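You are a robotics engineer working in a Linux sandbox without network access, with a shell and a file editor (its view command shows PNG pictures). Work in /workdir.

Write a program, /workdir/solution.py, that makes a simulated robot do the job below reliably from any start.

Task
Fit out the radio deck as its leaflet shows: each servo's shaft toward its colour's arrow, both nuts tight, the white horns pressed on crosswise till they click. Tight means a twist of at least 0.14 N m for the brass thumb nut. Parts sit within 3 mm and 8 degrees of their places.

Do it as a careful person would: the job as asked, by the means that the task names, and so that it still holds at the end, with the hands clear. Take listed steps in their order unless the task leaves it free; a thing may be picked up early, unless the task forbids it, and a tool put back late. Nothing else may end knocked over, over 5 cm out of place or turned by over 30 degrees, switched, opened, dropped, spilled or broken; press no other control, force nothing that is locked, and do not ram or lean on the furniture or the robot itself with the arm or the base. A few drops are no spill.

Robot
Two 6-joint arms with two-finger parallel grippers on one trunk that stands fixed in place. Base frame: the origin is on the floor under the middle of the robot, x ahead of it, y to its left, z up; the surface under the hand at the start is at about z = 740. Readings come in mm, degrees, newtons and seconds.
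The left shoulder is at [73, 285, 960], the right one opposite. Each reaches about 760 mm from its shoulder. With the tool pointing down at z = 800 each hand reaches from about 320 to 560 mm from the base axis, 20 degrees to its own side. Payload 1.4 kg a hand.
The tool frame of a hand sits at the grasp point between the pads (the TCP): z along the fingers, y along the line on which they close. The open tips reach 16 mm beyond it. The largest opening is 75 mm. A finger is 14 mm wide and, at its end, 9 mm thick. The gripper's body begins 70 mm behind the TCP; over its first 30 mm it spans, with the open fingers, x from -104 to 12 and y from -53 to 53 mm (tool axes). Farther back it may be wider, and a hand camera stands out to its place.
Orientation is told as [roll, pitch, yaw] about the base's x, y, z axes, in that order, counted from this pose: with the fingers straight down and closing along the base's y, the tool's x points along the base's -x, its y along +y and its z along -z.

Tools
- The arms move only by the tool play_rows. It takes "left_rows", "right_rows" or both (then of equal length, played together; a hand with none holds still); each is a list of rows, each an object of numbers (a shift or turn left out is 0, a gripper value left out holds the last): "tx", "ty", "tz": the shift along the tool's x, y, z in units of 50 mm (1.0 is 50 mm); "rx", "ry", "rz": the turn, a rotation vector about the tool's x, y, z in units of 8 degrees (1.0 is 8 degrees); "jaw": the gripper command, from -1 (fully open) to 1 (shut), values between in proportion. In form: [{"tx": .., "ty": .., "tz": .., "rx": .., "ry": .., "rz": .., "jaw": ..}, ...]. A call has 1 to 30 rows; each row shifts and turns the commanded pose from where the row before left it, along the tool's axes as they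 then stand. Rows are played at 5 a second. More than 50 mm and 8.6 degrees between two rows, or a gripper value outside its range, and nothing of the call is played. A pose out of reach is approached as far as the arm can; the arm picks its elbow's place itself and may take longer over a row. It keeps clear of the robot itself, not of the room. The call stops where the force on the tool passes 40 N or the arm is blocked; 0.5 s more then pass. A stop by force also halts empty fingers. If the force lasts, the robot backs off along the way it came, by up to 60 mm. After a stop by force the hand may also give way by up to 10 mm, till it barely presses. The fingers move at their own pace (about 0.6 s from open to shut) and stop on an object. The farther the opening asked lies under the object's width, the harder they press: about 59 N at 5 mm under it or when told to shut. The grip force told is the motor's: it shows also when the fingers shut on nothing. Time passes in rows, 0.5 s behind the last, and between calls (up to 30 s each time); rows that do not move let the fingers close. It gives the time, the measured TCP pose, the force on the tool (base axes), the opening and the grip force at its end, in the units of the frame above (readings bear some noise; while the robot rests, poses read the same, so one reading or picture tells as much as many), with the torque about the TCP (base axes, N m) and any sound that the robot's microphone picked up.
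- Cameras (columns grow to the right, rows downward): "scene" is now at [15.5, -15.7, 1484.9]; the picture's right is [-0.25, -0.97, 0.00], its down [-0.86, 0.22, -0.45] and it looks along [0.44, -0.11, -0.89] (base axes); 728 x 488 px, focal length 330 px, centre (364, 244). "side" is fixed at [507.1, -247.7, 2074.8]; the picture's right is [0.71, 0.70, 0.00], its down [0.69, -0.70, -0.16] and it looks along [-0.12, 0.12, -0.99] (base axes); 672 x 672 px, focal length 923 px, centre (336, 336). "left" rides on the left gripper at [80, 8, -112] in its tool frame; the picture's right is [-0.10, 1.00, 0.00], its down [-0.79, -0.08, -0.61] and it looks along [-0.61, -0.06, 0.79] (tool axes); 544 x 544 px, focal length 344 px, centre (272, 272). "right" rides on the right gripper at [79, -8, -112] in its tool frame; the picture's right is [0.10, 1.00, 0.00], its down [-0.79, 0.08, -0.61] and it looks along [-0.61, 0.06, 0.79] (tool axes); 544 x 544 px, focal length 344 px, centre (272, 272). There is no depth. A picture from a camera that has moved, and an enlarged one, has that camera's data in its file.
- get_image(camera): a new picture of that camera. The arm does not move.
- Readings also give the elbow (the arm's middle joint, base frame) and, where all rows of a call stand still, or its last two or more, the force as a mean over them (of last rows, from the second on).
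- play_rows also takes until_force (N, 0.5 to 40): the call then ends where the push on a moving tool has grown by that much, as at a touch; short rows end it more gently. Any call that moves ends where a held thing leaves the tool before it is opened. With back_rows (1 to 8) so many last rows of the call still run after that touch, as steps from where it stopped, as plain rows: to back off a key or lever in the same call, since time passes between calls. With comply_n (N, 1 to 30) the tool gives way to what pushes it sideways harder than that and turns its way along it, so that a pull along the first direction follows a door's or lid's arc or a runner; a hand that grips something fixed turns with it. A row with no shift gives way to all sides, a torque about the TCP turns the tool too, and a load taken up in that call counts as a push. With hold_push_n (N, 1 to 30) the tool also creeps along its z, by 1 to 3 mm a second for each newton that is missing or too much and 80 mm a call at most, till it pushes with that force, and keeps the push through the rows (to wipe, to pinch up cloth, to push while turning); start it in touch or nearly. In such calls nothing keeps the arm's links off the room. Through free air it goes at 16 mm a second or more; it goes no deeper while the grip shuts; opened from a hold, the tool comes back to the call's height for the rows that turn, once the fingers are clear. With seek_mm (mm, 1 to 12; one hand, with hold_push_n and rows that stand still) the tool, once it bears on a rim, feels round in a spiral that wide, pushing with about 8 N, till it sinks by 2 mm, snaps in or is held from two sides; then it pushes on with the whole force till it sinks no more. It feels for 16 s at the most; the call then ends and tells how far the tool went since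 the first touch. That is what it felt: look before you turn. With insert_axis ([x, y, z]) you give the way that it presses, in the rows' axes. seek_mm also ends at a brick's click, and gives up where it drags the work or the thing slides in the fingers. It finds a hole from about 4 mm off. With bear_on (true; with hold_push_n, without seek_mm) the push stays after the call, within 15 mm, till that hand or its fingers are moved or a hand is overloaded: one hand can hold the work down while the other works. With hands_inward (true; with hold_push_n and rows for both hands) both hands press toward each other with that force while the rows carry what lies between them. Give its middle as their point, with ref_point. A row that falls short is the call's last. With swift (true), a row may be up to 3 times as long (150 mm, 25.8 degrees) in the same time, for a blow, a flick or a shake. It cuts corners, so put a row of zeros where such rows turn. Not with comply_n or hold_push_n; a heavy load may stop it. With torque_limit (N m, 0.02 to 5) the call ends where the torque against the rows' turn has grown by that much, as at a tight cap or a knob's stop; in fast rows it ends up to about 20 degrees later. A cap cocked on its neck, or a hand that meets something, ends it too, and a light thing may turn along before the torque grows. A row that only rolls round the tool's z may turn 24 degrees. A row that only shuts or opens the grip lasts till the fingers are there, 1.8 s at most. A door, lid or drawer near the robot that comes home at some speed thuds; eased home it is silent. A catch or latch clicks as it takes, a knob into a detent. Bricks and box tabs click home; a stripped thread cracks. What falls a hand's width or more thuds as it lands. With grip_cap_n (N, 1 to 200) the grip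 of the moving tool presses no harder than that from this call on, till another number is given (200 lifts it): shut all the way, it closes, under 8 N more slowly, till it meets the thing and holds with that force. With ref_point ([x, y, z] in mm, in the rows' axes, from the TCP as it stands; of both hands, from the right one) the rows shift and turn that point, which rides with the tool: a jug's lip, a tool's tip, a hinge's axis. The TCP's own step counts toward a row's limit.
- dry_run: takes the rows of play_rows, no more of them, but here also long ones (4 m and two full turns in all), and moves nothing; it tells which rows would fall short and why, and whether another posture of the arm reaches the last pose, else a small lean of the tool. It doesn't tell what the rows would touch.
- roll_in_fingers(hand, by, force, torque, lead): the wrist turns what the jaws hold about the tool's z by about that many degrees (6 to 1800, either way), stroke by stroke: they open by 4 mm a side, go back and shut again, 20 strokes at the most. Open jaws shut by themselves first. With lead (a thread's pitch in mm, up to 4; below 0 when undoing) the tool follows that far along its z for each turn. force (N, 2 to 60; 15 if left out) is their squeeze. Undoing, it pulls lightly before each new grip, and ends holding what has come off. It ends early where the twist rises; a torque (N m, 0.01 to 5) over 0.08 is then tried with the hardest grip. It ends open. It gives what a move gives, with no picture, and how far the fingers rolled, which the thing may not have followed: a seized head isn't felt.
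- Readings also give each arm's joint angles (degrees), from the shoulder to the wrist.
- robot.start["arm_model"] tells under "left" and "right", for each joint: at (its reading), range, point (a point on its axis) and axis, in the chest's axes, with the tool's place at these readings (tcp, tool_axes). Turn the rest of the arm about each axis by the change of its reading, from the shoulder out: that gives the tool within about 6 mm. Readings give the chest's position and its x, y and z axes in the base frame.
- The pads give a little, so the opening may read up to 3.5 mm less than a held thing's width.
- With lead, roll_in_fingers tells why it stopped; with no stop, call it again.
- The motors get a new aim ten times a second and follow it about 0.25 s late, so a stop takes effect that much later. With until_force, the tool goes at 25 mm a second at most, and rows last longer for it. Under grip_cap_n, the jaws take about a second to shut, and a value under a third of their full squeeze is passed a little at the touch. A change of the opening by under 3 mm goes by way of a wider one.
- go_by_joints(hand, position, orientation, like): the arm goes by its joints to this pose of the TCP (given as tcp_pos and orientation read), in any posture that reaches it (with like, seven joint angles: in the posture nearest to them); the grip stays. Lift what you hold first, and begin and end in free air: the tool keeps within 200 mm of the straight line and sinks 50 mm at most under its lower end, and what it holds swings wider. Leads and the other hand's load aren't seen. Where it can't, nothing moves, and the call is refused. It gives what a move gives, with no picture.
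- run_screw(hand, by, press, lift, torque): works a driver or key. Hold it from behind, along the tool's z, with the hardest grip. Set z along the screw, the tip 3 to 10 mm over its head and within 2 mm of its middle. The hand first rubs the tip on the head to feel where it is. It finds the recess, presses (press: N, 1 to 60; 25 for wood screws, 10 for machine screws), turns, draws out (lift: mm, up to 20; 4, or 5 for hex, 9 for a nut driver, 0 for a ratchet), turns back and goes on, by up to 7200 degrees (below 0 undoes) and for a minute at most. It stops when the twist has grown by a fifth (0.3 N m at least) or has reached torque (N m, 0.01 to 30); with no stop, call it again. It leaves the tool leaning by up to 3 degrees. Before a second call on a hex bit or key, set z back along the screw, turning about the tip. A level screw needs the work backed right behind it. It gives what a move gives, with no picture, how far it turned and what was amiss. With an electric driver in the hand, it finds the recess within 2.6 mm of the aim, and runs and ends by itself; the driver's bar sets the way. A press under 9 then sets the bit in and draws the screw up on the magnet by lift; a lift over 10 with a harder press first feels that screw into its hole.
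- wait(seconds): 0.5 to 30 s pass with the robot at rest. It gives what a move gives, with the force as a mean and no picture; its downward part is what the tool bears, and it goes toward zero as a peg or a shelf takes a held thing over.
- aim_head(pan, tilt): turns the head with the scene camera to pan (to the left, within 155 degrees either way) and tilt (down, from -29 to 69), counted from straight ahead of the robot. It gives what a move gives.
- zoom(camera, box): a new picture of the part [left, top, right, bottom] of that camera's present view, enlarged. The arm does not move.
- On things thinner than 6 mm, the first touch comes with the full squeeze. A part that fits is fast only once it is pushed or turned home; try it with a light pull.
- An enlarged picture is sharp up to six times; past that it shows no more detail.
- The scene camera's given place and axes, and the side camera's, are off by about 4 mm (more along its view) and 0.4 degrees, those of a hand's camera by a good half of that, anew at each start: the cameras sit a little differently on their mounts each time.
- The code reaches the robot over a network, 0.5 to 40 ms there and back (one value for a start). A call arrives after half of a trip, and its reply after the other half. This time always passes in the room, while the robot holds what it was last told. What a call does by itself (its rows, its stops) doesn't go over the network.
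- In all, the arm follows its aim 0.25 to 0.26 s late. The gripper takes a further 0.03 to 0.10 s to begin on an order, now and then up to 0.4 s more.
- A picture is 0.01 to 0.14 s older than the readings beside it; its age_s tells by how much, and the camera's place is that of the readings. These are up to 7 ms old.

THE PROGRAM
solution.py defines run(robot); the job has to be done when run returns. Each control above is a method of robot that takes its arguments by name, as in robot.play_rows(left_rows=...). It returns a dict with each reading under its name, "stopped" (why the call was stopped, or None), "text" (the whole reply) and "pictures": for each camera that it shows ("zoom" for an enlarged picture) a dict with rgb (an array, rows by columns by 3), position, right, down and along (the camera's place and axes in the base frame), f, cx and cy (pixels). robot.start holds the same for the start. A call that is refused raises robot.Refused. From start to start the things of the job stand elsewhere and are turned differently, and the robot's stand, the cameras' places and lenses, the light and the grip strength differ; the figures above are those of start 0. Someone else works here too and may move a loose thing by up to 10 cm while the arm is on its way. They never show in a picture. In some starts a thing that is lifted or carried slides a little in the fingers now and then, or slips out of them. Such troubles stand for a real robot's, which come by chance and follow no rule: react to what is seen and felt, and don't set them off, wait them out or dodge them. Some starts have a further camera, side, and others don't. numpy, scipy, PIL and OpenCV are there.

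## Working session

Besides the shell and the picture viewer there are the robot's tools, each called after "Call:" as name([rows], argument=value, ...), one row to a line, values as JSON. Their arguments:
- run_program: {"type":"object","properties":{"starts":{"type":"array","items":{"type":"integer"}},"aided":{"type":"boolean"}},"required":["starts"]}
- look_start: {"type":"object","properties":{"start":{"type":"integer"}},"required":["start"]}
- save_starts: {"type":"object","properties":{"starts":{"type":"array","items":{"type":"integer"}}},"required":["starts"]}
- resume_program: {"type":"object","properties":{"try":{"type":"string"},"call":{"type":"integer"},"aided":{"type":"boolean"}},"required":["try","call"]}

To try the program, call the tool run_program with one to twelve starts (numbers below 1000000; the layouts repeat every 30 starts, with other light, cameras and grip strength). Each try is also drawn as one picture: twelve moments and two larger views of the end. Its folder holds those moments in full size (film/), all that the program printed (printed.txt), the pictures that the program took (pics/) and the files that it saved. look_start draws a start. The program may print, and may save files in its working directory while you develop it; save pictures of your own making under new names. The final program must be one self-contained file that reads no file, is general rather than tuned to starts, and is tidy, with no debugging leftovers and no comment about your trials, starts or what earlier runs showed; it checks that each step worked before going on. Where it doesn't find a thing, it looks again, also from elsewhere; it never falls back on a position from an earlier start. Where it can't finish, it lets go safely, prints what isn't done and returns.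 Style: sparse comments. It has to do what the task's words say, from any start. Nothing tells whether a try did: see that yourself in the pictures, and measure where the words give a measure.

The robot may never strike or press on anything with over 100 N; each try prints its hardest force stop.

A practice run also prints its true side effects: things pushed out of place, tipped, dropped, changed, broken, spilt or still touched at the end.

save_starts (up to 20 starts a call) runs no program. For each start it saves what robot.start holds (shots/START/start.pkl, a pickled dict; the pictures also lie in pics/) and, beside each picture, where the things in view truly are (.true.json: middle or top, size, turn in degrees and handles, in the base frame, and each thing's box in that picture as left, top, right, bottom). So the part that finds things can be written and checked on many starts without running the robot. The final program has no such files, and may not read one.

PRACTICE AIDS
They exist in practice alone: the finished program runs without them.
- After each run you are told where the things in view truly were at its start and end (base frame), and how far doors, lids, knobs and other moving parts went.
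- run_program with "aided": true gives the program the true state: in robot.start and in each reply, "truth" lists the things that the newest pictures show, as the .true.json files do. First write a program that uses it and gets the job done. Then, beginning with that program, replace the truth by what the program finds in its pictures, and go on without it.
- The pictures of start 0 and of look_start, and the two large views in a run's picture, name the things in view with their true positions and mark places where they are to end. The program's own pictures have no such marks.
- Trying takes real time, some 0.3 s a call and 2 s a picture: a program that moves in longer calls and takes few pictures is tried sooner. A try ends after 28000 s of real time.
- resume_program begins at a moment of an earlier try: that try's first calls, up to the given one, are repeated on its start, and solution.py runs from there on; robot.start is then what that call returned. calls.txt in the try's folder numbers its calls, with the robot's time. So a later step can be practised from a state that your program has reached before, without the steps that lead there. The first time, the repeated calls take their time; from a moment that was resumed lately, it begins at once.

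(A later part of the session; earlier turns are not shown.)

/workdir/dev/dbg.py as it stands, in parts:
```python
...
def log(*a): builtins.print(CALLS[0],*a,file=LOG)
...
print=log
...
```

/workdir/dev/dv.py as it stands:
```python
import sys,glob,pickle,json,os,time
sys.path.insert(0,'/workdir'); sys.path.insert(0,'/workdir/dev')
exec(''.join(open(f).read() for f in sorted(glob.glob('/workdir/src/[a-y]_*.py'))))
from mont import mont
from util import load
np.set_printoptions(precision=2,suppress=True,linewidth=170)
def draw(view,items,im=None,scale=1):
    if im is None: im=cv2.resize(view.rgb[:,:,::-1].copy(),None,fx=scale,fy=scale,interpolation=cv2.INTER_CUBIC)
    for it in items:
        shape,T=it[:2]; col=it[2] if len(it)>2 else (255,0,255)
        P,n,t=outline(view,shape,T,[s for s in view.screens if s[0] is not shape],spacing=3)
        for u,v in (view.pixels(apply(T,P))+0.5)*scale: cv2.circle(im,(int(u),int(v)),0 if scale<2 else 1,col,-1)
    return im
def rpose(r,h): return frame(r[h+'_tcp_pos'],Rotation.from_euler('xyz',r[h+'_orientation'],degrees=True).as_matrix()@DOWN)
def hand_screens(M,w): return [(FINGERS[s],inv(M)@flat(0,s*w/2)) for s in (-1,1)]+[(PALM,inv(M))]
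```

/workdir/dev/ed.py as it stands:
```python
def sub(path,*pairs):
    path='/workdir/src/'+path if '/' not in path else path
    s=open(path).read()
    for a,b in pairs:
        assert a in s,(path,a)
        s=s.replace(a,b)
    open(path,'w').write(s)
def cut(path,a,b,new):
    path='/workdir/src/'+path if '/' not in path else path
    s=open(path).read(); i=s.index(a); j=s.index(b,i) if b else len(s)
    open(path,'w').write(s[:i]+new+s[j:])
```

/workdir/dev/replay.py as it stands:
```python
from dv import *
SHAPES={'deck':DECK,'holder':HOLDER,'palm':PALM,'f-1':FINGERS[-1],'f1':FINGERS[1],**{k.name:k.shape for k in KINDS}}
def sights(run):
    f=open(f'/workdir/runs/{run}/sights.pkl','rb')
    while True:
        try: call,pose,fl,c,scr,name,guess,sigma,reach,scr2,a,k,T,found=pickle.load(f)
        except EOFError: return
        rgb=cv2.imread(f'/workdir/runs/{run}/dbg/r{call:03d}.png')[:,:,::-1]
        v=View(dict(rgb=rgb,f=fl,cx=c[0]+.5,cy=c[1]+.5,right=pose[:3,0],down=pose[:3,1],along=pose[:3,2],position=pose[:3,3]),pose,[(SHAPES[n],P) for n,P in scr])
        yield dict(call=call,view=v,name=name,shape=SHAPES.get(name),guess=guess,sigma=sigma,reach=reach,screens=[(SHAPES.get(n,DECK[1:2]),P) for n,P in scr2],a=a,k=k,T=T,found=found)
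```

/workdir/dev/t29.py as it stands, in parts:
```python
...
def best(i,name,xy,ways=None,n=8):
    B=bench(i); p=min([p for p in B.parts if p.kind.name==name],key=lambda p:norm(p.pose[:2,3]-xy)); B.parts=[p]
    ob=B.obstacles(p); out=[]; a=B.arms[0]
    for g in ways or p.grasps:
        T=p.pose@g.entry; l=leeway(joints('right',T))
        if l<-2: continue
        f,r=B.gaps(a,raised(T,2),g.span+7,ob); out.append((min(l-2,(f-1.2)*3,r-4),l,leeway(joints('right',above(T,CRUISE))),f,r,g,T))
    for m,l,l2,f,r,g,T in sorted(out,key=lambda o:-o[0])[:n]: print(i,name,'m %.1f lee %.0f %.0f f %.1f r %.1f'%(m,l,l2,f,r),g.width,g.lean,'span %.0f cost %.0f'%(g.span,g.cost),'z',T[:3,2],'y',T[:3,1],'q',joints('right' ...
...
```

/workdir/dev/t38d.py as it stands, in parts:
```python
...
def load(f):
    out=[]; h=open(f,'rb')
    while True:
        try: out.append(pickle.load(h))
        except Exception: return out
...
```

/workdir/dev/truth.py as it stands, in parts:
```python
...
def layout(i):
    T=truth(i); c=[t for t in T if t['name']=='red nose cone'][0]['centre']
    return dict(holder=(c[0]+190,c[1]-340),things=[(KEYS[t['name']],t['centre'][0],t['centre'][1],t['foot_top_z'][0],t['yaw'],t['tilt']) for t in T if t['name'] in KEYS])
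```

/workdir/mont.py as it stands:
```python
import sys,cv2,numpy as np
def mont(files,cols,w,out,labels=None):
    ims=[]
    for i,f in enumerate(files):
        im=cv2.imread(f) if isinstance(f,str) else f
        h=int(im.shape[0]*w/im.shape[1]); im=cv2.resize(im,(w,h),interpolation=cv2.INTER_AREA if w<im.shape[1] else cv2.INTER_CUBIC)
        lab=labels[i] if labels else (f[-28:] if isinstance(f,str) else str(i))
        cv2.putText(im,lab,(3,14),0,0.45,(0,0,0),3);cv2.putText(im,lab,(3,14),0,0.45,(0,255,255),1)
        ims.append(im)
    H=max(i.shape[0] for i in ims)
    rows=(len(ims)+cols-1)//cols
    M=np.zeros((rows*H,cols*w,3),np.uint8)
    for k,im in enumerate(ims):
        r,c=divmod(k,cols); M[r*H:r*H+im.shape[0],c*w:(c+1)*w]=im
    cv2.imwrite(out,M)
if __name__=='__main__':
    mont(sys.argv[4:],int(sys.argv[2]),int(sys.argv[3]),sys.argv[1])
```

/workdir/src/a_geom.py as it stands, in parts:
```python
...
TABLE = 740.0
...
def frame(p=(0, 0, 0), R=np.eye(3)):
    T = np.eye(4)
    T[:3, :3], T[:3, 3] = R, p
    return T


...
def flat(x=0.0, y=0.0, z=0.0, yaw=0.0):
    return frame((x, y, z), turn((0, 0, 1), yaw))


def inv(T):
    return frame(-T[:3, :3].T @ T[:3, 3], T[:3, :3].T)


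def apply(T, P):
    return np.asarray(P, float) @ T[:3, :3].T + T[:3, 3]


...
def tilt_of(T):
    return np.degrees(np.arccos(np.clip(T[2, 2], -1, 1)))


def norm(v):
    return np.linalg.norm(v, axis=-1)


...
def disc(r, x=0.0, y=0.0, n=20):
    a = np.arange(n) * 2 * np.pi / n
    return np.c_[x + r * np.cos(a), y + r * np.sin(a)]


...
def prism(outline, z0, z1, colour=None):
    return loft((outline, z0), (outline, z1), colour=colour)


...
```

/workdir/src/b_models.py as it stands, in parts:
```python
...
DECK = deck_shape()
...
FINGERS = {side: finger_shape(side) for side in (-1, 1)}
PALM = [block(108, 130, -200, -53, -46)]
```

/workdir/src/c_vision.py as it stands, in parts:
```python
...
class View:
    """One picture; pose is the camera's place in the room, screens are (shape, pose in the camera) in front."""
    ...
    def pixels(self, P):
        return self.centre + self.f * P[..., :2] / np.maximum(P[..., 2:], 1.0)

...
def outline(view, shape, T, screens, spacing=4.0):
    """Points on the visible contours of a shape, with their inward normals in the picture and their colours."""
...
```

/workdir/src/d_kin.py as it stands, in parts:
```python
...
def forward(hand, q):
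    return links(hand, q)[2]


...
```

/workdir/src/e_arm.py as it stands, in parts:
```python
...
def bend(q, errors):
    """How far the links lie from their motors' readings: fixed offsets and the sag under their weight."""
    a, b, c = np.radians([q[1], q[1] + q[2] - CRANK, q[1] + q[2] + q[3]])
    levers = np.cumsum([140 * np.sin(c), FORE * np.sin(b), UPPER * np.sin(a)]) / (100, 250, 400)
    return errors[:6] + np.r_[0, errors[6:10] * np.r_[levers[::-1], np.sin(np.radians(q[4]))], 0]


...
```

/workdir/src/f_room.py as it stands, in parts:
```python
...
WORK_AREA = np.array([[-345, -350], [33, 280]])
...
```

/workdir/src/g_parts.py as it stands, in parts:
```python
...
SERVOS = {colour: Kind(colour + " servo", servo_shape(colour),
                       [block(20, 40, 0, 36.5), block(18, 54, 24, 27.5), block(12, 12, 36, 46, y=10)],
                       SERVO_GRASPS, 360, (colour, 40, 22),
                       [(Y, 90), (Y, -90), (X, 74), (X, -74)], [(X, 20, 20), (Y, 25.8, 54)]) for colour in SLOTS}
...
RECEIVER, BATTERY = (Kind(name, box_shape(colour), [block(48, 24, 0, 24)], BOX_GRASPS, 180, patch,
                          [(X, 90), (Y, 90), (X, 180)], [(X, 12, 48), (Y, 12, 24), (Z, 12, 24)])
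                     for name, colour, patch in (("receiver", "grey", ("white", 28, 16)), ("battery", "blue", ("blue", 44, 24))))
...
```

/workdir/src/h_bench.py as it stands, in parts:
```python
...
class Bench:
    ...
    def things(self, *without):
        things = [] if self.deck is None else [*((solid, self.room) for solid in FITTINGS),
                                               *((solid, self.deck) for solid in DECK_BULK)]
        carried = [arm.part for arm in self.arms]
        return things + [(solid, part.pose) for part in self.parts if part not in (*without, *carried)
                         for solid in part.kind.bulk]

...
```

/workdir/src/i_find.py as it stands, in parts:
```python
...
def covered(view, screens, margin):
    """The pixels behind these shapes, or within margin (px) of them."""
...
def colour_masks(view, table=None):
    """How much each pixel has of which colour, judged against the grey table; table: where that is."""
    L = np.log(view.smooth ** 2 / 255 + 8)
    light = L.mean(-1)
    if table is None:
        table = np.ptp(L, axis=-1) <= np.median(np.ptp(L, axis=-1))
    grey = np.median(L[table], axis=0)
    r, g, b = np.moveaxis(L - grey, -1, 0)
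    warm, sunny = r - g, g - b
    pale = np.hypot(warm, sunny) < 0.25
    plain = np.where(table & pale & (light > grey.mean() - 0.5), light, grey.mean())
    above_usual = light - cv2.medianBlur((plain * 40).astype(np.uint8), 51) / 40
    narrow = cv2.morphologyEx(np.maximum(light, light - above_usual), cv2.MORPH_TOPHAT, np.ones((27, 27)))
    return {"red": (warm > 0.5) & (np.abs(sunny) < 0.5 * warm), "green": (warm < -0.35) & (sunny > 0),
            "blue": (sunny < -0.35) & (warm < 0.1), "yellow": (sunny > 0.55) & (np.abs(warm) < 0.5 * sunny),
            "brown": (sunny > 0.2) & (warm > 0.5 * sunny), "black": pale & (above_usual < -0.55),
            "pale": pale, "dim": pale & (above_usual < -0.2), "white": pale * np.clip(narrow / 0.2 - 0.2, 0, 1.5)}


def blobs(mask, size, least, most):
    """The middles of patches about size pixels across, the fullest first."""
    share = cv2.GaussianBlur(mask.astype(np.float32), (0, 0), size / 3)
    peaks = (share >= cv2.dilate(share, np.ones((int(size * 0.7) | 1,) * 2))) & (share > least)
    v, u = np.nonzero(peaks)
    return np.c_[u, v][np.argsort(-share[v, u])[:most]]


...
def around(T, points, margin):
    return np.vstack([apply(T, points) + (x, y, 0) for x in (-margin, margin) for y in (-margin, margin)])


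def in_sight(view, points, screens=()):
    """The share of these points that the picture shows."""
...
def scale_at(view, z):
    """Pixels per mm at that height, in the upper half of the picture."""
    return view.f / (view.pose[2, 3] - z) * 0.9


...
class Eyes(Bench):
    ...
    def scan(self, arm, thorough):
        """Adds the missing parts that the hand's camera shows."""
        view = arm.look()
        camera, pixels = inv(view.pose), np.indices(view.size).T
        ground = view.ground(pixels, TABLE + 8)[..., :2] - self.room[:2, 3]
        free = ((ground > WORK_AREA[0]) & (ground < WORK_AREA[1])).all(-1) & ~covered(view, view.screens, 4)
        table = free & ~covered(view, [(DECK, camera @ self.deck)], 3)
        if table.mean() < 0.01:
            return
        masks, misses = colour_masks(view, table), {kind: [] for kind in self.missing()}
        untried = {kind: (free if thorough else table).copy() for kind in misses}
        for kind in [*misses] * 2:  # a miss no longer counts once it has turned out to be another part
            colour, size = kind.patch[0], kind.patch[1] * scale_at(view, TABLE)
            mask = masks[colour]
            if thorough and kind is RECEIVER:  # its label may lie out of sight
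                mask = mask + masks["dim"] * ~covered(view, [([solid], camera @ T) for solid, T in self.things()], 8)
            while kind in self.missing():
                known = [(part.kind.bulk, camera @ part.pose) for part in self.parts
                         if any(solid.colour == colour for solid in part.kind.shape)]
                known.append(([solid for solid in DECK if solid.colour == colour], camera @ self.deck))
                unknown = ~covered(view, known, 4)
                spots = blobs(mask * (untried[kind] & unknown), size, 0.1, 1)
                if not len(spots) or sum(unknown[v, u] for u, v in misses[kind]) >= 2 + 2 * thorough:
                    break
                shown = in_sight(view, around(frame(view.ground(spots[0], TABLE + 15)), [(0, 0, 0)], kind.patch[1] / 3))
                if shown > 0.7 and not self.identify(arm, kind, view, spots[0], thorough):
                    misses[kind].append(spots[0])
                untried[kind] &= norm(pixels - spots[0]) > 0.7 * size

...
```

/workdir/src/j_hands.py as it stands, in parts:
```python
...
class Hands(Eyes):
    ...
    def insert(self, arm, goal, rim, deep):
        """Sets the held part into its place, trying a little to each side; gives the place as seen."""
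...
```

Call:
run_program(starts=[186,156,6,188,197,191])

```text
start 186: the program ran to its end; ended at 96 s after 51 calls; force stops 0; side effects: none; picture: runs/037_start186/film.png
truly, at the start (base frame, mm): plywood deck middle [425.0, -170.0, 781.0], turned -90.0 degrees; red servo middle [462.0, 75.0, 763.0], turned -164.0 degrees; yellow servo middle [498.0, -14.0, 763.0], turned 73.0 degrees; green servo middle [613.0, 45.0, 763.0], turned 137.0 degrees; blue radio battery middle [320.0, -188.0, 752.0], turned -76.0 degrees; grey receiver middle [636.0, -392.0, 752.0], turned -140.0 degrees; black clamp strap middle [574.0, -236.0, 747.0], turned -82.0 degrees; white servo horn middle [563.0, -112.0, 745.0], turned 1.0 degrees; white servo horn middle [524.0, -242.0, 751.0], turned 90.0 degrees; white servo horn middle [523.0, -296.0, 745.0], turned -141.0 degrees; brass thumb nut middle [569.0, -394.0, 745.0], turned 29.0 degrees; brass thumb nut middle [453.0, -324.0, 745.0], turned -75.0 degrees; red nose cone middle [450.0, 240.0, 871.0], turned -90.0 degrees; broken black propeller middle [450.0, 250.0, 843.0], turned -90.0 degrees; horn holder middle [640.0, -100.0, 748.0], turned -90.0 degrees; orange propeller middle [615.0, 230.0, 771.0], turned -90.0 degrees
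truly, at the end (base frame, mm): plywood deck middle [425.0, -170.0, 781.0], turned -90.0 degrees; red servo middle [462.0, 75.0, 763.0], turned -164.0 degrees; yellow servo middle [498.0, -14.0, 763.0], turned 73.0 degrees; green servo middle [613.0, 45.0, 763.0], turned 137.0 degrees; blue radio battery middle [320.0, -188.0, 752.0], turned -76.0 degrees; grey receiver middle [636.0, -392.0, 752.0], turned -140.0 degrees; black clamp strap middle [574.0, -236.0, 747.0], turned -82.0 degrees; white servo horn middle [563.0, -112.0, 745.0], turned 1.0 degrees; white servo horn middle [524.0, -242.0, 751.0], turned 90.0 degrees; white servo horn middle [523.0, -296.0, 745.0], turned -141.0 degrees; brass thumb nut middle [569.0, -394.0, 745.0], turned 29.0 degrees; brass thumb nut middle [453.0, -324.0, 745.0], turned -75.0 degrees; horn holder middle [640.0, -100.0, 748.0], turned -90.0 degrees; radio deck leaflet middle [784.0, -170.0, 873.0], turned -90.0 degrees; red nose cone middle [450.0, 240.0, 871.0], turned -90.0 degrees; broken black propeller middle [450.0, 250.0, 843.0], turned -90.0 degrees
[] ['0.0 0.6318114874815906', '0.961101824310122 1.0']

start 156: the program ran to its end; ended at 216 s after 70 calls; force stops 0; side effects: none; picture: runs/037_start156/film.png
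truly, at the start (base frame, mm): plywood deck middle [425.0, -170.0, 781.0], turned -90.0 degrees; red servo middle [462.0, 75.0, 763.0], turned -164.0 degrees; yellow servo middle [498.0, -14.0, 763.0], turned 73.0 degrees; green servo middle [613.0, 45.0, 763.0], turned 137.0 degrees; blue radio battery middle [320.0, -188.0, 752.0], turned -76.0 degrees; grey receiver middle [636.0, -392.0, 752.0], turned -140.0 degrees; black clamp strap middle [574.0, -236.0, 747.0], turned -82.0 degrees; white servo horn middle [563.0, -112.0, 745.0], turned 1.0 degrees; white servo horn middle [524.0, -242.0, 751.0], turned 90.0 degrees; white servo horn middle [523.0, -296.0, 745.0], turned -141.0 degrees; brass thumb nut middle [569.0, -394.0, 745.0], turned 29.0 degrees; brass thumb nut middle [453.0, -324.0, 745.0], turned -75.0 degrees; red nose cone middle [450.0, 240.0, 871.0], turned -90.0 degrees; broken black propeller middle [450.0, 250.0, 843.0], turned -90.0 degrees; horn holder middle [640.0, -100.0, 748.0], turned -90.0 degrees; orange propeller middle [615.0, 230.0, 771.0], turned -90.0 degrees
truly, at the end (base frame, mm): plywood deck middle [425.0, -170.0, 781.0], turned -90.0 degrees; red servo middle [462.0, 75.0, 763.0], turned -164.0 degrees; yellow servo middle [498.0, -14.0, 763.0], turned 73.0 degrees; green servo middle [613.0, 45.0, 763.0], turned 137.0 degrees; blue radio battery middle [320.0, -188.0, 752.0], turned -76.0 degrees; grey receiver middle [636.0, -392.0, 752.0], turned -140.0 degrees; black clamp strap middle [574.0, -236.0, 747.0], turned -82.0 degrees; white servo horn middle [563.0, -112.0, 745.0], turned 1.0 degrees; white servo horn middle [524.0, -242.0, 751.0], turned 90.0 degrees; white servo horn middle [523.0, -296.0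, 745.0], turned -141.0 degrees; brass thumb nut middle [569.0, -394.0, 745.0], turned 29.0 degrees; brass thumb nut middle [453.0, -324.0, 745.0], turned -75.0 degrees; horn holder middle [640.0, -100.0, 748.0], turned -90.0 degrees; radio deck leaflet middle [784.0, -170.0, 873.0], turned -90.0 degrees
[] ['0.5699467896818903 0.600492610', '0.6153533147175583 0.780839895', '0.7774217778351501 1.0']

start 6: the program ran to its end; ended at 216 s after 76 calls; force stops 0; side effects: none; picture: runs/037_start6/film.png
truly, at the start (base frame, mm): plywood deck middle [425.0, -170.0, 781.0], turned -90.0 degrees; red servo middle [462.0, 75.0, 763.0], turned -164.0 degrees; yellow servo middle [498.0, -14.0, 763.0], turned 73.0 degrees; green servo middle [613.0, 45.0, 763.0], turned 137.0 degrees; blue radio battery middle [320.0, -188.0, 752.0], turned -76.0 degrees; grey receiver middle [636.0, -392.0, 752.0], turned -140.0 degrees; black clamp strap middle [574.0, -236.0, 747.0], turned -82.0 degrees; white servo horn middle [563.0, -112.0, 745.0], turned 1.0 degrees; white servo horn middle [524.0, -242.0, 751.0], turned 90.0 degrees; white servo horn middle [523.0, -296.0, 745.0], turned -141.0 degrees; brass thumb nut middle [569.0, -394.0, 745.0], turned 29.0 degrees; brass thumb nut middle [453.0, -324.0, 745.0], turned -75.0 degrees; red nose cone middle [450.0, 240.0, 871.0], turned -90.0 degrees; broken black propeller middle [450.0, 250.0, 843.0], turned -90.0 degrees; orange propeller middle [615.0, 230.0, 771.0], turned -90.0 degrees; propeller holder middle [615.0, 230.0, 759.0], turned -90.0 degrees
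truly, at the end (base frame, mm): plywood deck middle [425.0, -170.0, 781.0], turned -90.0 degrees; red servo middle [462.0, 75.0, 763.0], turned -164.0 degrees; yellow servo middle [498.0, -14.0, 763.0], turned 73.0 degrees; green servo middle [613.0, 45.0, 763.0], turned 137.0 degrees; blue radio battery middle [320.0, -188.0, 752.0], turned -76.0 degrees; grey receiver middle [636.0, -392.0, 752.0], turned -140.0 degrees; black clamp strap middle [574.0, -236.0, 747.0], turned -82.0 degrees; white servo horn middle [563.0, -112.0, 745.0], turned 1.0 degrees; white servo horn middle [524.0, -242.0, 751.0], turned 90.0 degrees; white servo horn middle [523.0, -296.0, 745.0], turned -141.0 degrees; brass thumb nut middle [569.0, -394.0, 745.0], turned 29.0 degrees; brass thumb nut middle [453.0, -324.0, 745.0], turned -75.0 degrees; horn holder middle [640.0, -100.0, 748.0], turned -90.0 degrees; radio deck leaflet middle [784.0, -170.0, 873.0], turned -90.0 degrees
[] ['0.6887246272427525 0.455336866', '0.5152438959149511 1.0', '0.9804524191034405 1.0']

start 188: the program ran to its end; ended at 106 s after 64 calls; force stops 0; side effects: none; picture: runs/037_start188/film.png
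truly, at the start (base frame, mm): plywood deck middle [312.0, -142.0, 781.0], turned -92.0 degrees; red servo middle [463.0, -174.0, 763.0], turned -19.0 degrees; yellow servo middle [469.0, -50.0, 763.0], turned -98.0 degrees; green servo middle [361.0, 30.0, 763.0], turned -51.0 degrees; blue radio battery middle [319.0, -339.0, 752.0], turned 73.0 degrees; grey receiver middle [506.0, -368.0, 752.0], turned 89.0 degrees; black clamp strap middle [495.0, -239.0, 747.0], turned -100.0 degrees; white servo horn middle [400.0, -294.0, 745.0], turned -71.0 degrees; white servo horn middle [423.0, -247.0, 746.0], turned 132.0 degrees; white servo horn middle [443.0, 40.0, 745.0], turned -12.0 degrees; brass thumb nut middle [448.0, -314.0, 745.0], turned -11.0 degrees; brass thumb nut middle [418.0, -415.0, 745.0], turned 8.0 degrees; red nose cone middle [350.0, 240.0, 871.0], turned -90.0 degrees; broken black propeller middle [350.0, 250.0, 843.0], turned -90.0 degrees; orange propeller middle [515.0, 230.0, 771.0], turned -90.0 degrees; propeller holder middle [515.0, 230.0, 759.0], turned -90.0 degrees
truly, at the end (base frame, mm): plywood deck middle [312.0, -142.0, 781.0], turned -92.0 degrees; red servo middle [463.0, -174.0, 763.0], turned -19.0 degrees; yellow servo middle [469.0, -50.0, 763.0], turned -98.0 degrees; green servo middle [361.0, 30.0, 763.0], turned -51.0 degrees; blue radio battery middle [319.0, -339.0, 752.0], turned 73.0 degrees; grey receiver middle [506.0, -368.0, 752.0], turned 89.0 degrees; black clamp strap middle [495.0, -239.0, 747.0], turned -100.0 degrees; white servo horn middle [400.0, -294.0, 745.0], turned -71.0 degrees; white servo horn middle [423.0, -247.0, 746.0], turned 132.0 degrees; white servo horn middle [443.0, 40.0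, 745.0], turned -12.0 degrees; brass thumb nut middle [448.0, -314.0, 745.0], turned -11.0 degrees; brass thumb nut middle [418.0, -415.0, 745.0], turned 8.0 degrees; horn holder middle [540.0, -100.0, 748.0], turned -90.0 degrees; radio deck leaflet middle [681.0, -202.0, 873.0], turned -91.0 degrees; red nose cone middle [350.0, 240.0, 871.0], turned -90.0 degrees
[] ['0.9221405095073866 1.0']

start 197: the program ran to its end; ended at 113 s after 64 calls; force stops 0; side effects: none; picture: runs/037_start197/film.png
truly, at the start (base frame, mm): plywood deck middle [475.0, -320.0, 781.0], turned -90.0 degrees; red servo middle [648.0, -490.0, 763.0], turned 145.0 degrees; yellow servo middle [689.0, -97.0, 763.0], turned -122.0 degrees; green servo middle [370.0, -393.0, 763.0], turned -174.0 degrees; blue radio battery middle [423.0, -488.0, 752.0], turned 95.0 degrees; grey receiver middle [526.0, -487.0, 752.0], turned 127.0 degrees; black clamp strap middle [480.0, -69.0, 747.0], turned 159.0 degrees; white servo horn middle [614.0, -226.0, 745.0], turned -87.0 degrees; white servo horn middle [590.0, -298.0, 745.0], turned -56.0 degrees; white servo horn middle [531.0, -572.0, 745.0], turned -124.0 degrees; brass thumb nut middle [673.0, -414.0, 745.0], turned -103.0 degrees; brass thumb nut middle [600.0, -404.0, 745.0], turned 92.0 degrees; red nose cone middle [500.0, 90.0, 871.0], turned -90.0 degrees; broken black propeller middle [500.0, 100.0, 843.0], turned -90.0 degrees; horn holder middle [690.0, -250.0, 748.0], turned -90.0 degrees
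truly, at the end (base frame, mm): plywood deck middle [475.0, -320.0, 781.0], turned -90.0 degrees; red servo middle [648.0, -490.0, 763.0], turned 145.0 degrees; yellow servo middle [689.0, -97.0, 763.0], turned -122.0 degrees; green servo middle [370.0, -393.0, 763.0], turned -174.0 degrees; blue radio battery middle [423.0, -488.0, 752.0], turned 95.0 degrees; grey receiver middle [526.0, -487.0, 752.0], turned 127.0 degrees; black clamp strap middle [480.0, -69.0, 747.0], turned 159.0 degrees; white servo horn middle [614.0, -226.0, 745.0], turned -87.0 degrees; white servo horn middle [590.0, -298.0, 745.0], turned -56.0 degrees; white servo horn middle [531.0, -572.0, 745.0], turned -124.0 degrees; brass thumb nut middle [673.0, -414.0, 745.0], turned -103.0 degrees; brass thumb nut middle [600.0, -404.0, 745.0], turned 92.0 degrees; horn holder middle [690.0, -250.0, 748.0], turned -90.0 degrees; radio deck leaflet middle [834.0, -320.0, 873.0], turned -90.0 degrees
[] ['0.9760159007798043 1.0']

start 191: the program ran to its end; ended at 85 s after 56 calls; force stops 0; side effects: none; picture: runs/037_start191/film.png
truly, at the start (base frame, mm): plywood deck middle [276.0, -30.0, 781.0], turned -93.0 degrees; red servo middle [403.0, 33.0, 763.0], turned 143.0 degrees; yellow servo middle [377.0, -263.0, 763.0], turned 173.0 degrees; green servo middle [244.0, -364.0, 763.0], turned -145.0 degrees; blue radio battery middle [348.0, -343.0, 752.0], turned -32.0 degrees; grey receiver middle [329.0, -458.0, 752.0], turned -33.0 degrees; black clamp strap middle [235.0, -243.0, 747.0], turned -113.0 degrees; white servo horn middle [322.0, -248.0, 745.0], turned -117.0 degrees; white servo horn middle [483.0, -460.0, 745.0], turned 30.0 degrees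; white servo horn middle [475.0, -322.0, 745.0], turned 97.0 degrees; brass thumb nut middle [390.0, -199.0, 745.0], turned 110.0 degrees; brass thumb nut middle [433.0, -388.0, 745.0], turned 163.0 degrees; red nose cone middle [300.0, 190.0, 871.0], turned -90.0 degrees; broken black propeller middle [300.0, 200.0, 843.0], turned -90.0 degrees; horn holder middle [490.0, -150.0, 748.0], turned -90.0 degrees; orange propeller middle [465.0, 180.0, 771.0], turned -90.0 degrees
truly, at the end (base frame, mm): plywood deck middle [276.0, -30.0, 781.0], turned -93.0 degrees; red servo middle [403.0, 33.0, 763.0], turned 143.0 degrees; yellow servo middle [377.0, -263.0, 763.0], turned 173.0 degrees; green servo middle [244.0, -364.0, 763.0], turned -145.0 degrees; blue radio battery middle [348.0, -343.0, 752.0], turned -32.0 degrees; grey receiver middle [329.0, -458.0, 752.0], turned -33.0 degrees; black clamp strap middle [235.0, -243.0, 747.0], turned -113.0 degrees; white servo horn middle [322.0, -248.0, 745.0], turned -117.0 degrees; white servo horn middle [483.0, -460.0, 745.0], turned 30.0 degrees; white servo horn middle [475.0, -322.0, 745.0], turned 97.0 degrees; brass thumb nut middle [390.0, -199.0, 745.0], turned 110.0 degrees; brass thumb nut middle [433.0, -388.0, 745.0], turned 163.0 degrees; horn holder middle [490.0, -150.0, 748.0], turned -90.0 degrees; radio deck leaflet middle [634.0, -220.0, 873.0], turned -90.0 degrees; red nose cone middle [300.0, 190.0, 871.0], turned -90.0 degrees; broken black propeller middle [300.0, 200.0, 843.0], turned -90.0 degrees
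[] ['0.9924951406187704 1.0']
```

```bash
cd /workdir; cat > dev/t43.py <<'E'
from dv import *
from truth import layout
for run in sys.argv[1:]:
    L=layout(int(run.split('start')[1])); F=pickle.load(open(f'/workdir/runs/{run}/found.pkl','rb')); out=[]
    for n,T in F:
        d=min(norm(np.array(t[1:3])-T[:2,3]) for t in L['things'] if n.startswith(t[0]))
        if d>7 or tilt_of(T)>7: out.append('%s %.0f tilt %.0f %s'%(n,d,tilt_of(T),T[:3,3].round()))
    print(run,len(F),out)
E
cd dev; python t43.py 037_start{186,156,6,188,197,191}; cd ..; for r in 156 6; do grep " pale" runs/037_start$r/log.txt | awk '{printf "%s:%.2f/%.2f ", $1,$3,$4}'; echo; done; python - <<'E'
import pickle,numpy as np
np.set_printoptions(precision=0,suppress=True,linewidth=200)
for run in ('156','6'):
  f=open(f'runs/037_start{run}/sights.pkl','rb'); best={}
  while True:
    try: r=pickle.load(f)
    except EOFError: break
    if r[5] in('receiver','horn') and r[-1]>best.get(r[0],(0,))[0]: best[r[0]]=(r[-1],r[5],r[-2][:3,3],r[-2][2,2])
  print(run,*['%d %.2f %s %s;'%(k,v[0],v[1][:3],v[2]) for k,v in best.items()])
E
```

```text
037_start186 11 []
037_start156 11 ['receiver 440 tilt 83 [327. -80. 753.]']
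037_start6 11 []
037_start188 11 ['yellow servo 11 tilt 0 [474. -60. 740.]', 'battery 13 tilt 0 [ 325. -351.  740.]', 'receiver 12 tilt 0 [ 511. -379.  740.]', 'nut 12 tilt 0 [ 452. -326.  740.]', 'horn 13 tilt 0 [ 405. -306.  740.]', 'red servo 10 tilt 0 [ 469. -182.  740.]', 'nut 12 tilt 0 [ 425. -425.  740.]', 'green servo 7 tilt 0 [363.  23. 740.]', 'strap 9 tilt 0 [ 500. -247.  740.]', 'horn 11 tilt 92 [ 431. -255.  747.]']
037_start197 11 []
037_start191 11 ['green servo 8 tilt 0 [ 237. -360.  740.]', 'yellow servo 7 tilt 0 [ 371. -259.  740.]', 'battery 7 tilt 0 [ 342. -339.  740.]', 'receiver 8 tilt 0 [ 322. -454.  740.]', 'strap 8 tilt 0 [ 228. -239.  740.]', 'nut 8 tilt 0 [ 383. -196.  740.]', 'nut 8 tilt 0 [ 426. -384.  740.]', 'horn 8 tilt 0 [ 315. -244.  740.]', 'horn 7 tilt 0 [ 469. -317.  740.]', 'horn 8 tilt 0 [ 477. -455.  740.]', 'red servo 8 tilt 0 [400.  40. 740.]']
31:0.22/0.91 32:0.44/0.90 41:0.00/0.99 42:0.00/1.00 47:0.20/1.00 60:0.28/0.99 67:0.68/0.75 68:0.57/0.60 69:0.62/0.78 70:0.78/1.00 
32:0.00/0.84 33:0.22/0.85 42:0.37/0.98 43:0.00/1.00 47:0.23/1.00 57:0.03/0.59 61:0.31/0.96 68:0.00/0.77 69:0.60/0.54 70:0.00/0.90 71:0.69/0.46 75:0.52/1.00 76:0.98/1.00 
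156 31 0.33 rec [ 511. -282.  739.]; 32 0.44 rec [ 542. -225.  740.]; 37 1.00 hor [ 531. -294.  739.]; 38 0.96 hor [ 534. -239.  742.]; 39 0.99 hor [ 568. -111.  740.]; 40 0.24 hor [652.  60. 740.]; 41 0.46 rec [667.  46. 740.]; 42 0.24 rec [ 557. -114.  740.]; 47 0.20 rec [ 579. -130.  740.]; 50 0.98 hor [ 569. -109.  739.]; 60 0.31 rec [658.  24. 736.]; 67 0.84 rec [ 385. -256.  818.]; 68 0.73 rec [ 425. -184.  759.]; 69 0.78 rec [ 382. -271.  818.]; 70 0.92 rec [334. -76. 764.];
6 32 0.47 rec [ 542. -226.  740.]; 33 0.35 rec [ 510. -282.  739.]; 38 1.00 hor [ 530. -294.  739.]; 39 0.95 hor [ 533. -239.  742.]; 40 0.99 hor [ 566. -112.  740.]; 41 0.26 hor [634.  43. 754.]; 42 0.41 rec [666.  47. 740.]; 43 0.24 rec [ 568. -107.  740.]; 47 0.23 rec [ 570. -129.  740.]; 50 0.96 hor [ 567. -110.  740.]; 57 0.41 rec [647.  70. 741.]; 61 0.32 rec [651.  20. 740.]; 68 0.25 rec [ 398. -184.  783.]; 69 0.79 rec [ 381. -272.  818.]; 70 0.44 rec [317. -40. 740.]; 71 0.84 rec [ 385. -256.  816.]; 75 0.69 rec [ 630. -403.  762.]; 76 0.99 rec [ 644. -390.  739.];
```

```bash
cd /workdir; cat > dev/t42.py <<'E'
from replay import *
best={}
for s in sights('037_start156'):
    if s['call'] in (70,) and s['found']>best.get(s['call'],{'found':0})['found']: best[s['call']]=s
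ims=[]
for c,s in best.items():
    v=s['view']; im=v.rgb[:,:,::-1].copy(); T=inv(v.pose)@s['T']
    P,n,t=outline(v,s['shape'],T,v.screens+s['screens'],spacing=3)
    for u,w in v.pixels(apply(T,P)): cv2.circle(im,(int(u),int(w)),1,(255,0,255),-1)
    ims.append(cv2.resize(im,(480,480)))
import glob
calls=sorted(int(f[-7:-4]) for f in glob.glob('/workdir/runs/037_start156/dbg/r*.png'))
used={s['call'] for s in sights('037_start156')}
whole=[c for c in calls if c not in used and c>25]; print(whole)
for c in whole[:2]: ims.append(cv2.resize(cv2.imread(f'/workdir/runs/037_start156/dbg/r{c:03d}.png'),(480,480)))
cv2.imwrite('/workdir/tmp/a.png',np.hstack(ims))
E
cd dev; python t42.py
```

```text
[27, 46, 53, 59, 63, 66]
```

View /workdir/tmp/a.png

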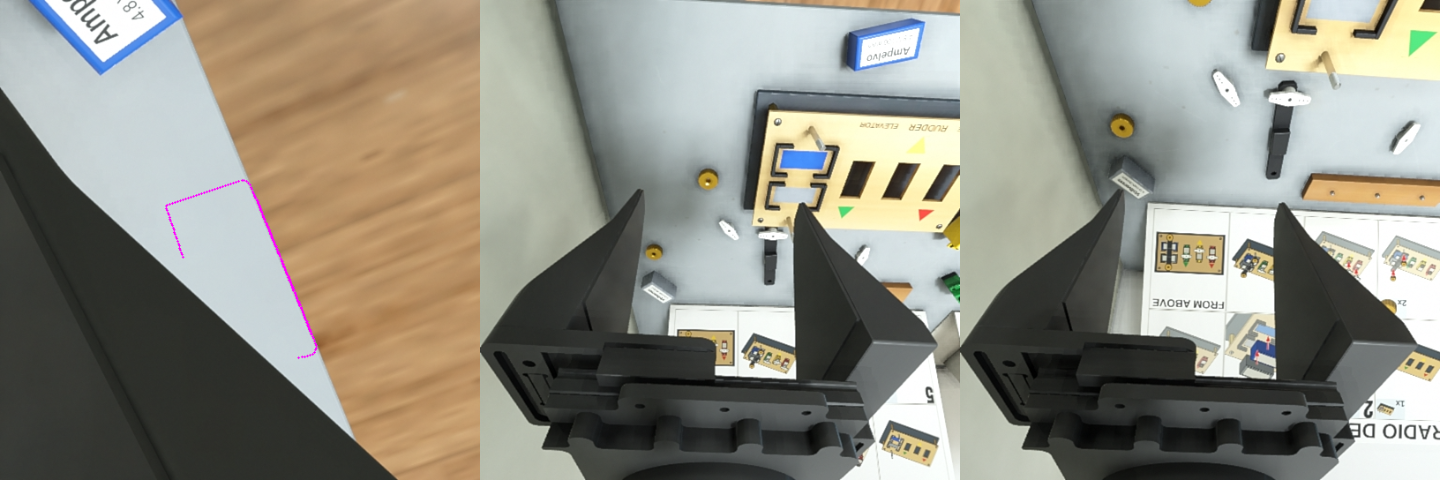

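```bash
cd /workdir; cat > dev/t44.py <<'E'
from replay import *
def looks(run):
    f=open(f'/workdir/runs/{run}/looks.pkl','rb')
    while True:
        try: yield pickle.load(f)
        except EOFError: return
def whole_view(run,rec,width=75):
    call,hand,q,mount,errors=rec
    start=pickle.load(open('/workdir/shots/%d/start.pkl'%(int(run.split('start')[1])%30),'rb'))['pictures'][hand]
    rgb=cv2.imread(f'/workdir/runs/{run}/dbg/r{call:03d}.png')[:,:,::-1]
    tool=inv(mount); scr=[(FINGERS[s],tool@flat(0,s*width/2)) for s in (-1,1)]+[(PALM,tool)]
    return View(dict(start,rgb=rgb),forward(hand,q+bend(q,errors))@mount,scr)
if __name__=='__main__':
  run='037_start156'; ims=[]; room=flat(650,-95,740); deck=flat(431,-166,740,-89.4)
  for rec in looks(run):
    if rec[0] in (27,46):
        view=whole_view(run,rec); camera,pixels=inv(view.pose),np.indices(view.size).T
        ground = view.ground(pixels, TABLE + 8)[..., :2] - room[:2, 3]
        free = ((ground > WORK_AREA[0]) & (ground < WORK_AREA[1])).all(-1) & ~covered(view, view.screens, 4)
        table = free & ~covered(view, [(DECK, camera @ deck)], 3)
        m=colour_masks(view,table); size=28*scale_at(view,TABLE)
        share = cv2.GaussianBlur((m['white']*table).astype(np.float32), (0, 0), size / 3)
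        uv=view.pixels(apply(camera,(644,-390,764))).astype(int); print(rec[0],uv,size,share[uv[1]-5:uv[1]+5,uv[0]-5:uv[0]+5].max(),[(tuple(s),round(float(share[s[1],s[0]]),2)) for s in blobs(m['white']*table,size,0.03,12)])
        im=np.dstack([m['dim']*150*table,np.clip(m['white'],0,1)*255*table,table*70]).astype(np.uint8); ims.append(im)
  cv2.imwrite('/workdir/tmp/a.png',np.hstack(ims))
E
cd dev; python t44.py | sed 's/np.int64//g'
```

```text
27 [201 333] 29.421586156742972 0.095440365 [(((443), (56)), 0.49), (((281), (260)), 0.27), (((333), (267)), 0.26), (((543), (290)), 0.19), (((528), (344)), 0.14), (((436), (287)), 0.11), (((196), (328)), 0.1), (((423), (17)), 0.08), (((337), (324)), 0.05)]
46 [191 209] 33.408638676692206 0.013692921 [(((369), (112)), 0.42), (((302), (101)), 0.37), (((505), (159)), 0.13), (((543), (235)), 0.06), (((373), (199)), 0.04)]
```

```bash
cd /workdir; cat > dev/t45.py <<'E'
from t44 import *
from truth import layout
import glob,re
res=[]
for d in sorted(glob.glob('/workdir/runs/03[126]_start*')):
    run=d.split('/')[-1]; l=next(l for l in open(d+'/log.txt') if '== room' in l); last=int(l.split()[0])
    v=[np.array(x.split(),float) for x in re.findall(r'\[([^\]]*)\]',l)]; room=flat(*v[0][:3]); deck=flat(*v[1][:3],v[1][5])
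    L=layout(int(run.split('start')[1])); td=next(t for t in L['things'] if t[0]=='deck'); sh=deck[:2,3]-td[1:3]
    used=set(); f=open(d+'/sights.pkl','rb')
    while True:
        r=pickle.load(f)
        if r[0]>last: break
        used.add(r[0])
    out=[]
    for rec in looks(run):
        if rec[0]>last: break
        if rec[0] in used or rec[0]<20: continue
        view=whole_view(run,rec)
        if view.size[0]!=544: continue
        camera,pixels=inv(view.pose),np.indices(view.size).T
        ground = view.ground(pixels, TABLE + 8)[..., :2] - room[:2, 3]
        free = ((ground > WORK_AREA[0]) & (ground < WORK_AREA[1])).all(-1) & ~covered(view, view.screens, 4)
        table = free & ~covered(view, [(DECK, camera @ deck)], 3)
        P=next(np.r_[t[1:3]+sh,764] for t in L['things'] if t[0]=='receiver')
        if in_sight(view,around(frame(P),[(0,0,0)],9))<0.7: continue
        m=colour_masks(view,table); size=28*scale_at(view,TABLE); uv=view.pixels(apply(camera,P))
        light=np.log(view.smooth**2/255+8).mean(-1)
        lab=m['pale']*np.clip(cv2.morphologyEx(light,cv2.MORPH_TOPHAT,np.ones((27,27)))/0.2-0.2,0,1.5)
        known=[([prism(disc(30 if t[0] not in('horn','nut','strap') else 20,n=8),0,40 if t[0] in SERVOS else 24 if t[0]=='battery' else 10)],camera@flat(*(t[1:3]+sh),t[3])) for t in L['things'] if t[0] not in('receiver','deck','strap','nut')]
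        ok=table&~covered(view,known,2); s=''
        for M in (m['white'],m['white']+0.3*lab,m['white']+0.6*lab):
            B=blobs(M*ok,size,0.1,12); share=cv2.GaussianBlur((M*ok).astype(np.float32),(0,0),size/3)
            k=next((i for i,b in enumerate(B) if norm(b-uv)<size*0.6),-1)
            s+=' %d/%d:%.2f'%(k,len(B),share[B[k][1],B[k][0]] if k>=0 else 0)
        out.append(s)
    print(run[4:],' |'.join(out[:3]),flush=True)
E
cd dev; time python t45.py
```

```text
start122  0/3:0.87 0/4:1.22 0/5:1.57
start125  0/1:0.32 0/4:0.52 0/6:0.73 | 0/2:0.75 0/6:1.07 0/9:1.39
start128  0/2:0.50 0/3:0.75 0/6:1.01 | 0/2:0.83 0/7:1.16 0/9:1.50 | 0/3:0.61 0/6:0.85 0/6:1.10
start130  0/3:0.50 0/4:0.73 0/8:0.96 | 0/2:0.58 0/6:0.87 0/7:1.16
start132  0/4:0.56 0/8:0.95 0/7:1.33
start134  0/5:0.90 0/7:1.27 0/8:1.64
start137  0/7:0.62 0/9:0.90 0/11:1.18 | 0/3:1.03 0/4:1.43 0/7:1.83
start138  0/2:0.49 0/5:0.72 0/9:0.95 | 0/1:0.66 0/2:1.00 0/7:1.35
start142  0/2:0.61 0/6:0.92 0/8:1.23 | -1/5:0.00 -1/9:0.00 -1/10:0.00
start145  0/1:0.23 0/4:0.57 0/7:0.91
start146  0/3:0.60 0/6:0.82 0/8:1.04 | 0/1:0.77 0/6:1.10 0/10:1.42
start148  1/3:0.24 1/5:0.54 0/7:0.84 | 0/2:0.49 0/6:0.83 0/8:1.17 | 0/1:0.86 0/6:1.24 0/8:1.61
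start150  0/1:0.48 0/7:0.70 0/11:0.93
start153  0/4:1.03 0/9:1.41 0/10:1.78
start154  0/2:0.21 0/6:0.43 0/10:0.64 | 0/1:0.11 0/4:0.47 0/8:0.83
start156  -1/0:0.00 1/4:0.27 1/5:0.53 | -1/0:0.00 0/7:0.32 0/9:0.65
start159  0/3:0.97 0/8:1.31 0/9:1.65 | 1/3:0.85 1/6:1.21 1/6:1.57
start161  0/2:0.52 0/9:0.88 0/12:1.25 | -1/1:0.00 -1/1:0.00 -1/6:0.00 | 0/9:0.67 0/10:1.07 0/12:1.47
start165  0/4:0.93 0/7:1.29 0/12:1.65
start169  0/2:0.51 0/4:0.75 0/8:0.98 | 0/2:0.92 0/7:1.28 0/9:1.64
start171  0/3:0.67 0/6:1.03 0/8:1.39
start173  1/7:0.35 1/10:0.51 1/11:0.67 | 0/3:0.87 0/6:1.24 0/7:1.60
start174  0/3:0.41 0/6:0.57 0/7:0.73 | 0/1:0.83 0/3:1.16 0/6:1.50
start179  0/3:0.90 0/12:1.26 0/12:1.61 | 0/1:1.01 0/6:1.41 0/8:1.82
start183  0/4:0.96 0/6:1.33 0/9:1.70
start184  1/3:0.21 0/6:0.44 0/8:0.67 | 0/2:0.19 0/4:0.55 0/8:0.91
start186  0/2:0.28 0/7:0.49 0/9:0.71 | -1/0:0.00 0/4:0.34 0/6:0.62
start188  0/2:0.43 0/5:0.67 1/7:0.90 | 0/2:0.79 0/8:1.11 0/9:1.43 | 0/6:0.56 0/8:0.78 0/8:1.02
start191  0/3:0.62 0/8:0.99 0/12:1.36 | -1/1:0.00 -1/2:0.00 -1/7:0.00
start193  0/1:0.87 0/5:1.21 0/10:1.55
start195  0/3:0.86 0/6:1.18 0/9:1.49
start197  0/7:0.63 0/8:0.91 0/12:1.18 | 0/2:0.96 0/3:1.35 0/7:1.74 | 0/5:0.61 0/7:0.94 0/10:1.28
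start199  0/3:0.47 0/5:0.72 0/7:0.96 | 0/1:0.91 0/5:1.26 0/9:1.62
start201  0/3:0.57 0/6:0.93 0/8:1.29
start203  1/7:0.49 1/11:0.67 1/11:0.84 | 0/3:0.93 0/6:1.30 0/9:1.67
start209  0/4:0.92 0/9:1.28 0/10:1.64 | 0/1:1.02 0/6:1.42 0/9:1.83
real	0m32.808s
user	0m30.273s
sys	0m1.312s
```

```bash
cd /workdir; grep -a "== plan receiver" runs/02[6-9]_*/log.txt runs/03*/log.txt | python3 -c "
import sys,re
seen=set()
for l in sys.stdin:
    v=[float(x) for x in re.findall(r'\[([^\]]*)\]',l)[-1].split()]
    run=l.split('/')[1]
    if abs(v[3])+abs(v[4])>20 and run not in seen: seen.add(run); print(l[5:150].strip())
"; ls runs/030_start8/dbg | wc -l
```

```text
030_start8/log.txt:189 == plan receiver inf [] [ 528.4 -361.8  764.   128.8  125.7    0. ]
970
```

```bash
cd /workdir; python - <<'E'
import sys; sys.path.insert(0,'/workdir/dev')
from ed import *
sub('src/i_find.py',
('''    narrow = cv2.morphologyEx(np.maximum(light, light - above_usual), cv2.MORPH_TOPHAT, np.ones((27, 27)))
''','''    white, lighter = (pale * np.clip(cv2.morphologyEx(image, cv2.MORPH_TOPHAT, np.ones((27, 27))) / 0.2 - 0.2, 0, 1.5)
                      for image in (np.maximum(light, light - above_usual), light))
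'''),
('''"pale": pale, "dim": pale & (above_usual < -0.2), "white": pale * np.clip(narrow / 0.2 - 0.2, 0, 1.5)}''',
 '''"dim": pale & (above_usual < -0.2), "white": white, "label": 0.5 * white + 0.15 * lighter}'''),
('''            if thorough and kind is RECEIVER:  # its label may lie out of sight
                mask = mask + masks["dim"] * ~covered(view, [([solid], camera @ T) for solid, T in self.things()], 8)
''','''            if kind is RECEIVER:  # its label may lie in the shade, or out of sight
                others = covered(view, [([solid], camera @ T) for solid, T in self.things()], 8)
                mask = masks["label"] + thorough * masks["dim"] * ~others
'''))
E
cat > dev/t46.py <<'E'
from t44 import *
import glob,re
for d in sorted(glob.glob('/workdir/runs/03[1267]_start*')):
    run=d.split('/')[-1]; last=next((int(l.split()[0]) for l in open(d+'/log.txt') if '== room' in l),999)
    used=set(); f=open(d+'/sights.pkl','rb'); best={}
    while True:
        try: r=pickle.load(f)
        except EOFError: break
        if r[0]>last: break
        used.add(r[0])
        if r[5]=='receiver' and r[-1]>best.get(r[0],(0.72,))[0]: best[r[0]]=(r[-1],r[-2])
    out=[]
    for rec in looks(run):
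        if rec[0]>last: break
        if rec[0] not in used: w=rec
        elif rec[0] in best:
            view=whole_view(run,w); fnd,T=best[rec[0]]; m=colour_masks(view)
            inside=covered(view,[(RECEIVER.bulk,inv(view.pose)@T)],0)&~covered(view,view.screens,2)
            lab=m['label']>0.2
            out.append('%s%.2f dim %.2f lab %.2f both %.2f'%('LYING '*int(tilt_of(T)>9),fnd,m['dim'][inside].mean(),lab[inside].mean(),(lab|m['dim'])[inside].mean()))
    print(run,' | '.join(out),flush=True)
E
cd dev; python t46.py
```

```text
031_start122 0.99 dim 0.22 lab 0.61 both 0.83
031_start125 0.97 dim 0.49 lab 0.34 both 0.81
031_start128 0.94 dim 0.49 lab 0.36 both 0.85
031_start130 0.99 dim 0.37 lab 0.48 both 0.85
031_start132 0.99 dim 0.41 lab 0.61 both 0.99
031_start134 0.99 dim 0.22 lab 0.59 both 0.80
031_start137 0.98 dim 0.38 lab 0.44 both 0.81
031_start138 0.97 dim 0.48 lab 0.36 both 0.84
031_start142 0.98 dim 0.00 lab 0.64 both 0.64
031_start145 0.99 dim 0.61 lab 0.62 both 0.99
031_start146 1.00 dim 0.46 lab 0.40 both 0.84
031_start148 LYING 0.77 dim 0.90 lab 0.43 both 0.90 | 0.99 dim 0.50 lab 0.45 both 0.94
032_start150 0.97 dim 0.32 lab 0.41 both 0.74
032_start153 1.00 dim 0.24 lab 0.65 both 0.89
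032_start154 0.96 dim 0.64 lab 0.52 both 1.00
032_start156 LYING 0.84 dim 0.03 lab 0.73 both 0.76 | LYING 0.85 dim 0.03 lab 0.72 both 0.75 | 0.99 dim 0.77 lab 0.44 both 1.00
032_start159 0.99 dim 0.20 lab 0.64 both 0.85
032_start161 1.00 dim 0.34 lab 0.64 both 0.95
032_start165 0.98 dim 0.16 lab 0.56 both 0.72
032_start169 0.96 dim 0.00 lab 0.54 both 0.54
032_start171 0.99 dim 0.26 lab 0.67 both 0.93
032_start173 0.99 dim 0.48 lab 0.30 both 0.77
032_start174 0.94 dim 0.48 lab 0.32 both 0.79
032_start179 1.00 dim 0.28 lab 0.57 both 0.85
036_start183 1.00 dim 0.23 lab 0.63 both 0.87
036_start184 0.99 dim 0.34 lab 0.45 both 0.78 | 0.98 dim 0.37 lab 0.55 both 0.91
036_start186 LYING 0.73 dim 0.17 lab 0.70 both 0.87 | LYING 0.83 dim 0.04 lab 0.69 both 0.73 | LYING 0.81 dim 0.03 lab 0.74 both 0.76 | LYING 0.81 dim 0.22 lab 0.49 both 0.68
036_start188 0.86 dim 0.50 lab 0.36 both 0.86
036_start191 1.00 dim 0.32 lab 0.66 both 0.95
036_start193 0.98 dim 0.20 lab 0.58 both 0.78
036_start195 0.98 dim 0.18 lab 0.53 both 0.71
036_start197 0.98 dim 0.39 lab 0.45 both 0.83
036_start199 0.94 dim 0.43 lab 0.38 both 0.81
036_start201 0.98 dim 0.29 lab 0.66 both 0.94
036_start203 0.98 dim 0.40 lab 0.36 both 0.77
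036_start209 1.00 dim 0.25 lab 0.58 both 0.83
037_start156 LYING 0.84 dim 0.04 lab 0.66 both 0.70 | LYING 0.73 dim 0.23 lab 0.49 both 0.60 | LYING 0.78 dim 0.04 lab 0.66 both 0.70 | LYING 0.92 dim 0.00 lab 0.81 both 0.81
037_start186 0.97 dim 0.44 lab 0.38 both 0.81
037_start188 0.93 dim 0.50 lab 0.35 both 0.85
037_start191 0.99 dim 0.30 lab 0.68 both 0.95
037_start197 0.98 dim 0.38 lab 0.45 both 0.82
037_start6 LYING 0.79 dim 0.04 lab 0.44 both 0.48 | LYING 0.84 dim 0.04 lab 0.42 both 0.45 | 0.99 dim 0.75 lab 0.48 both 1.00
```

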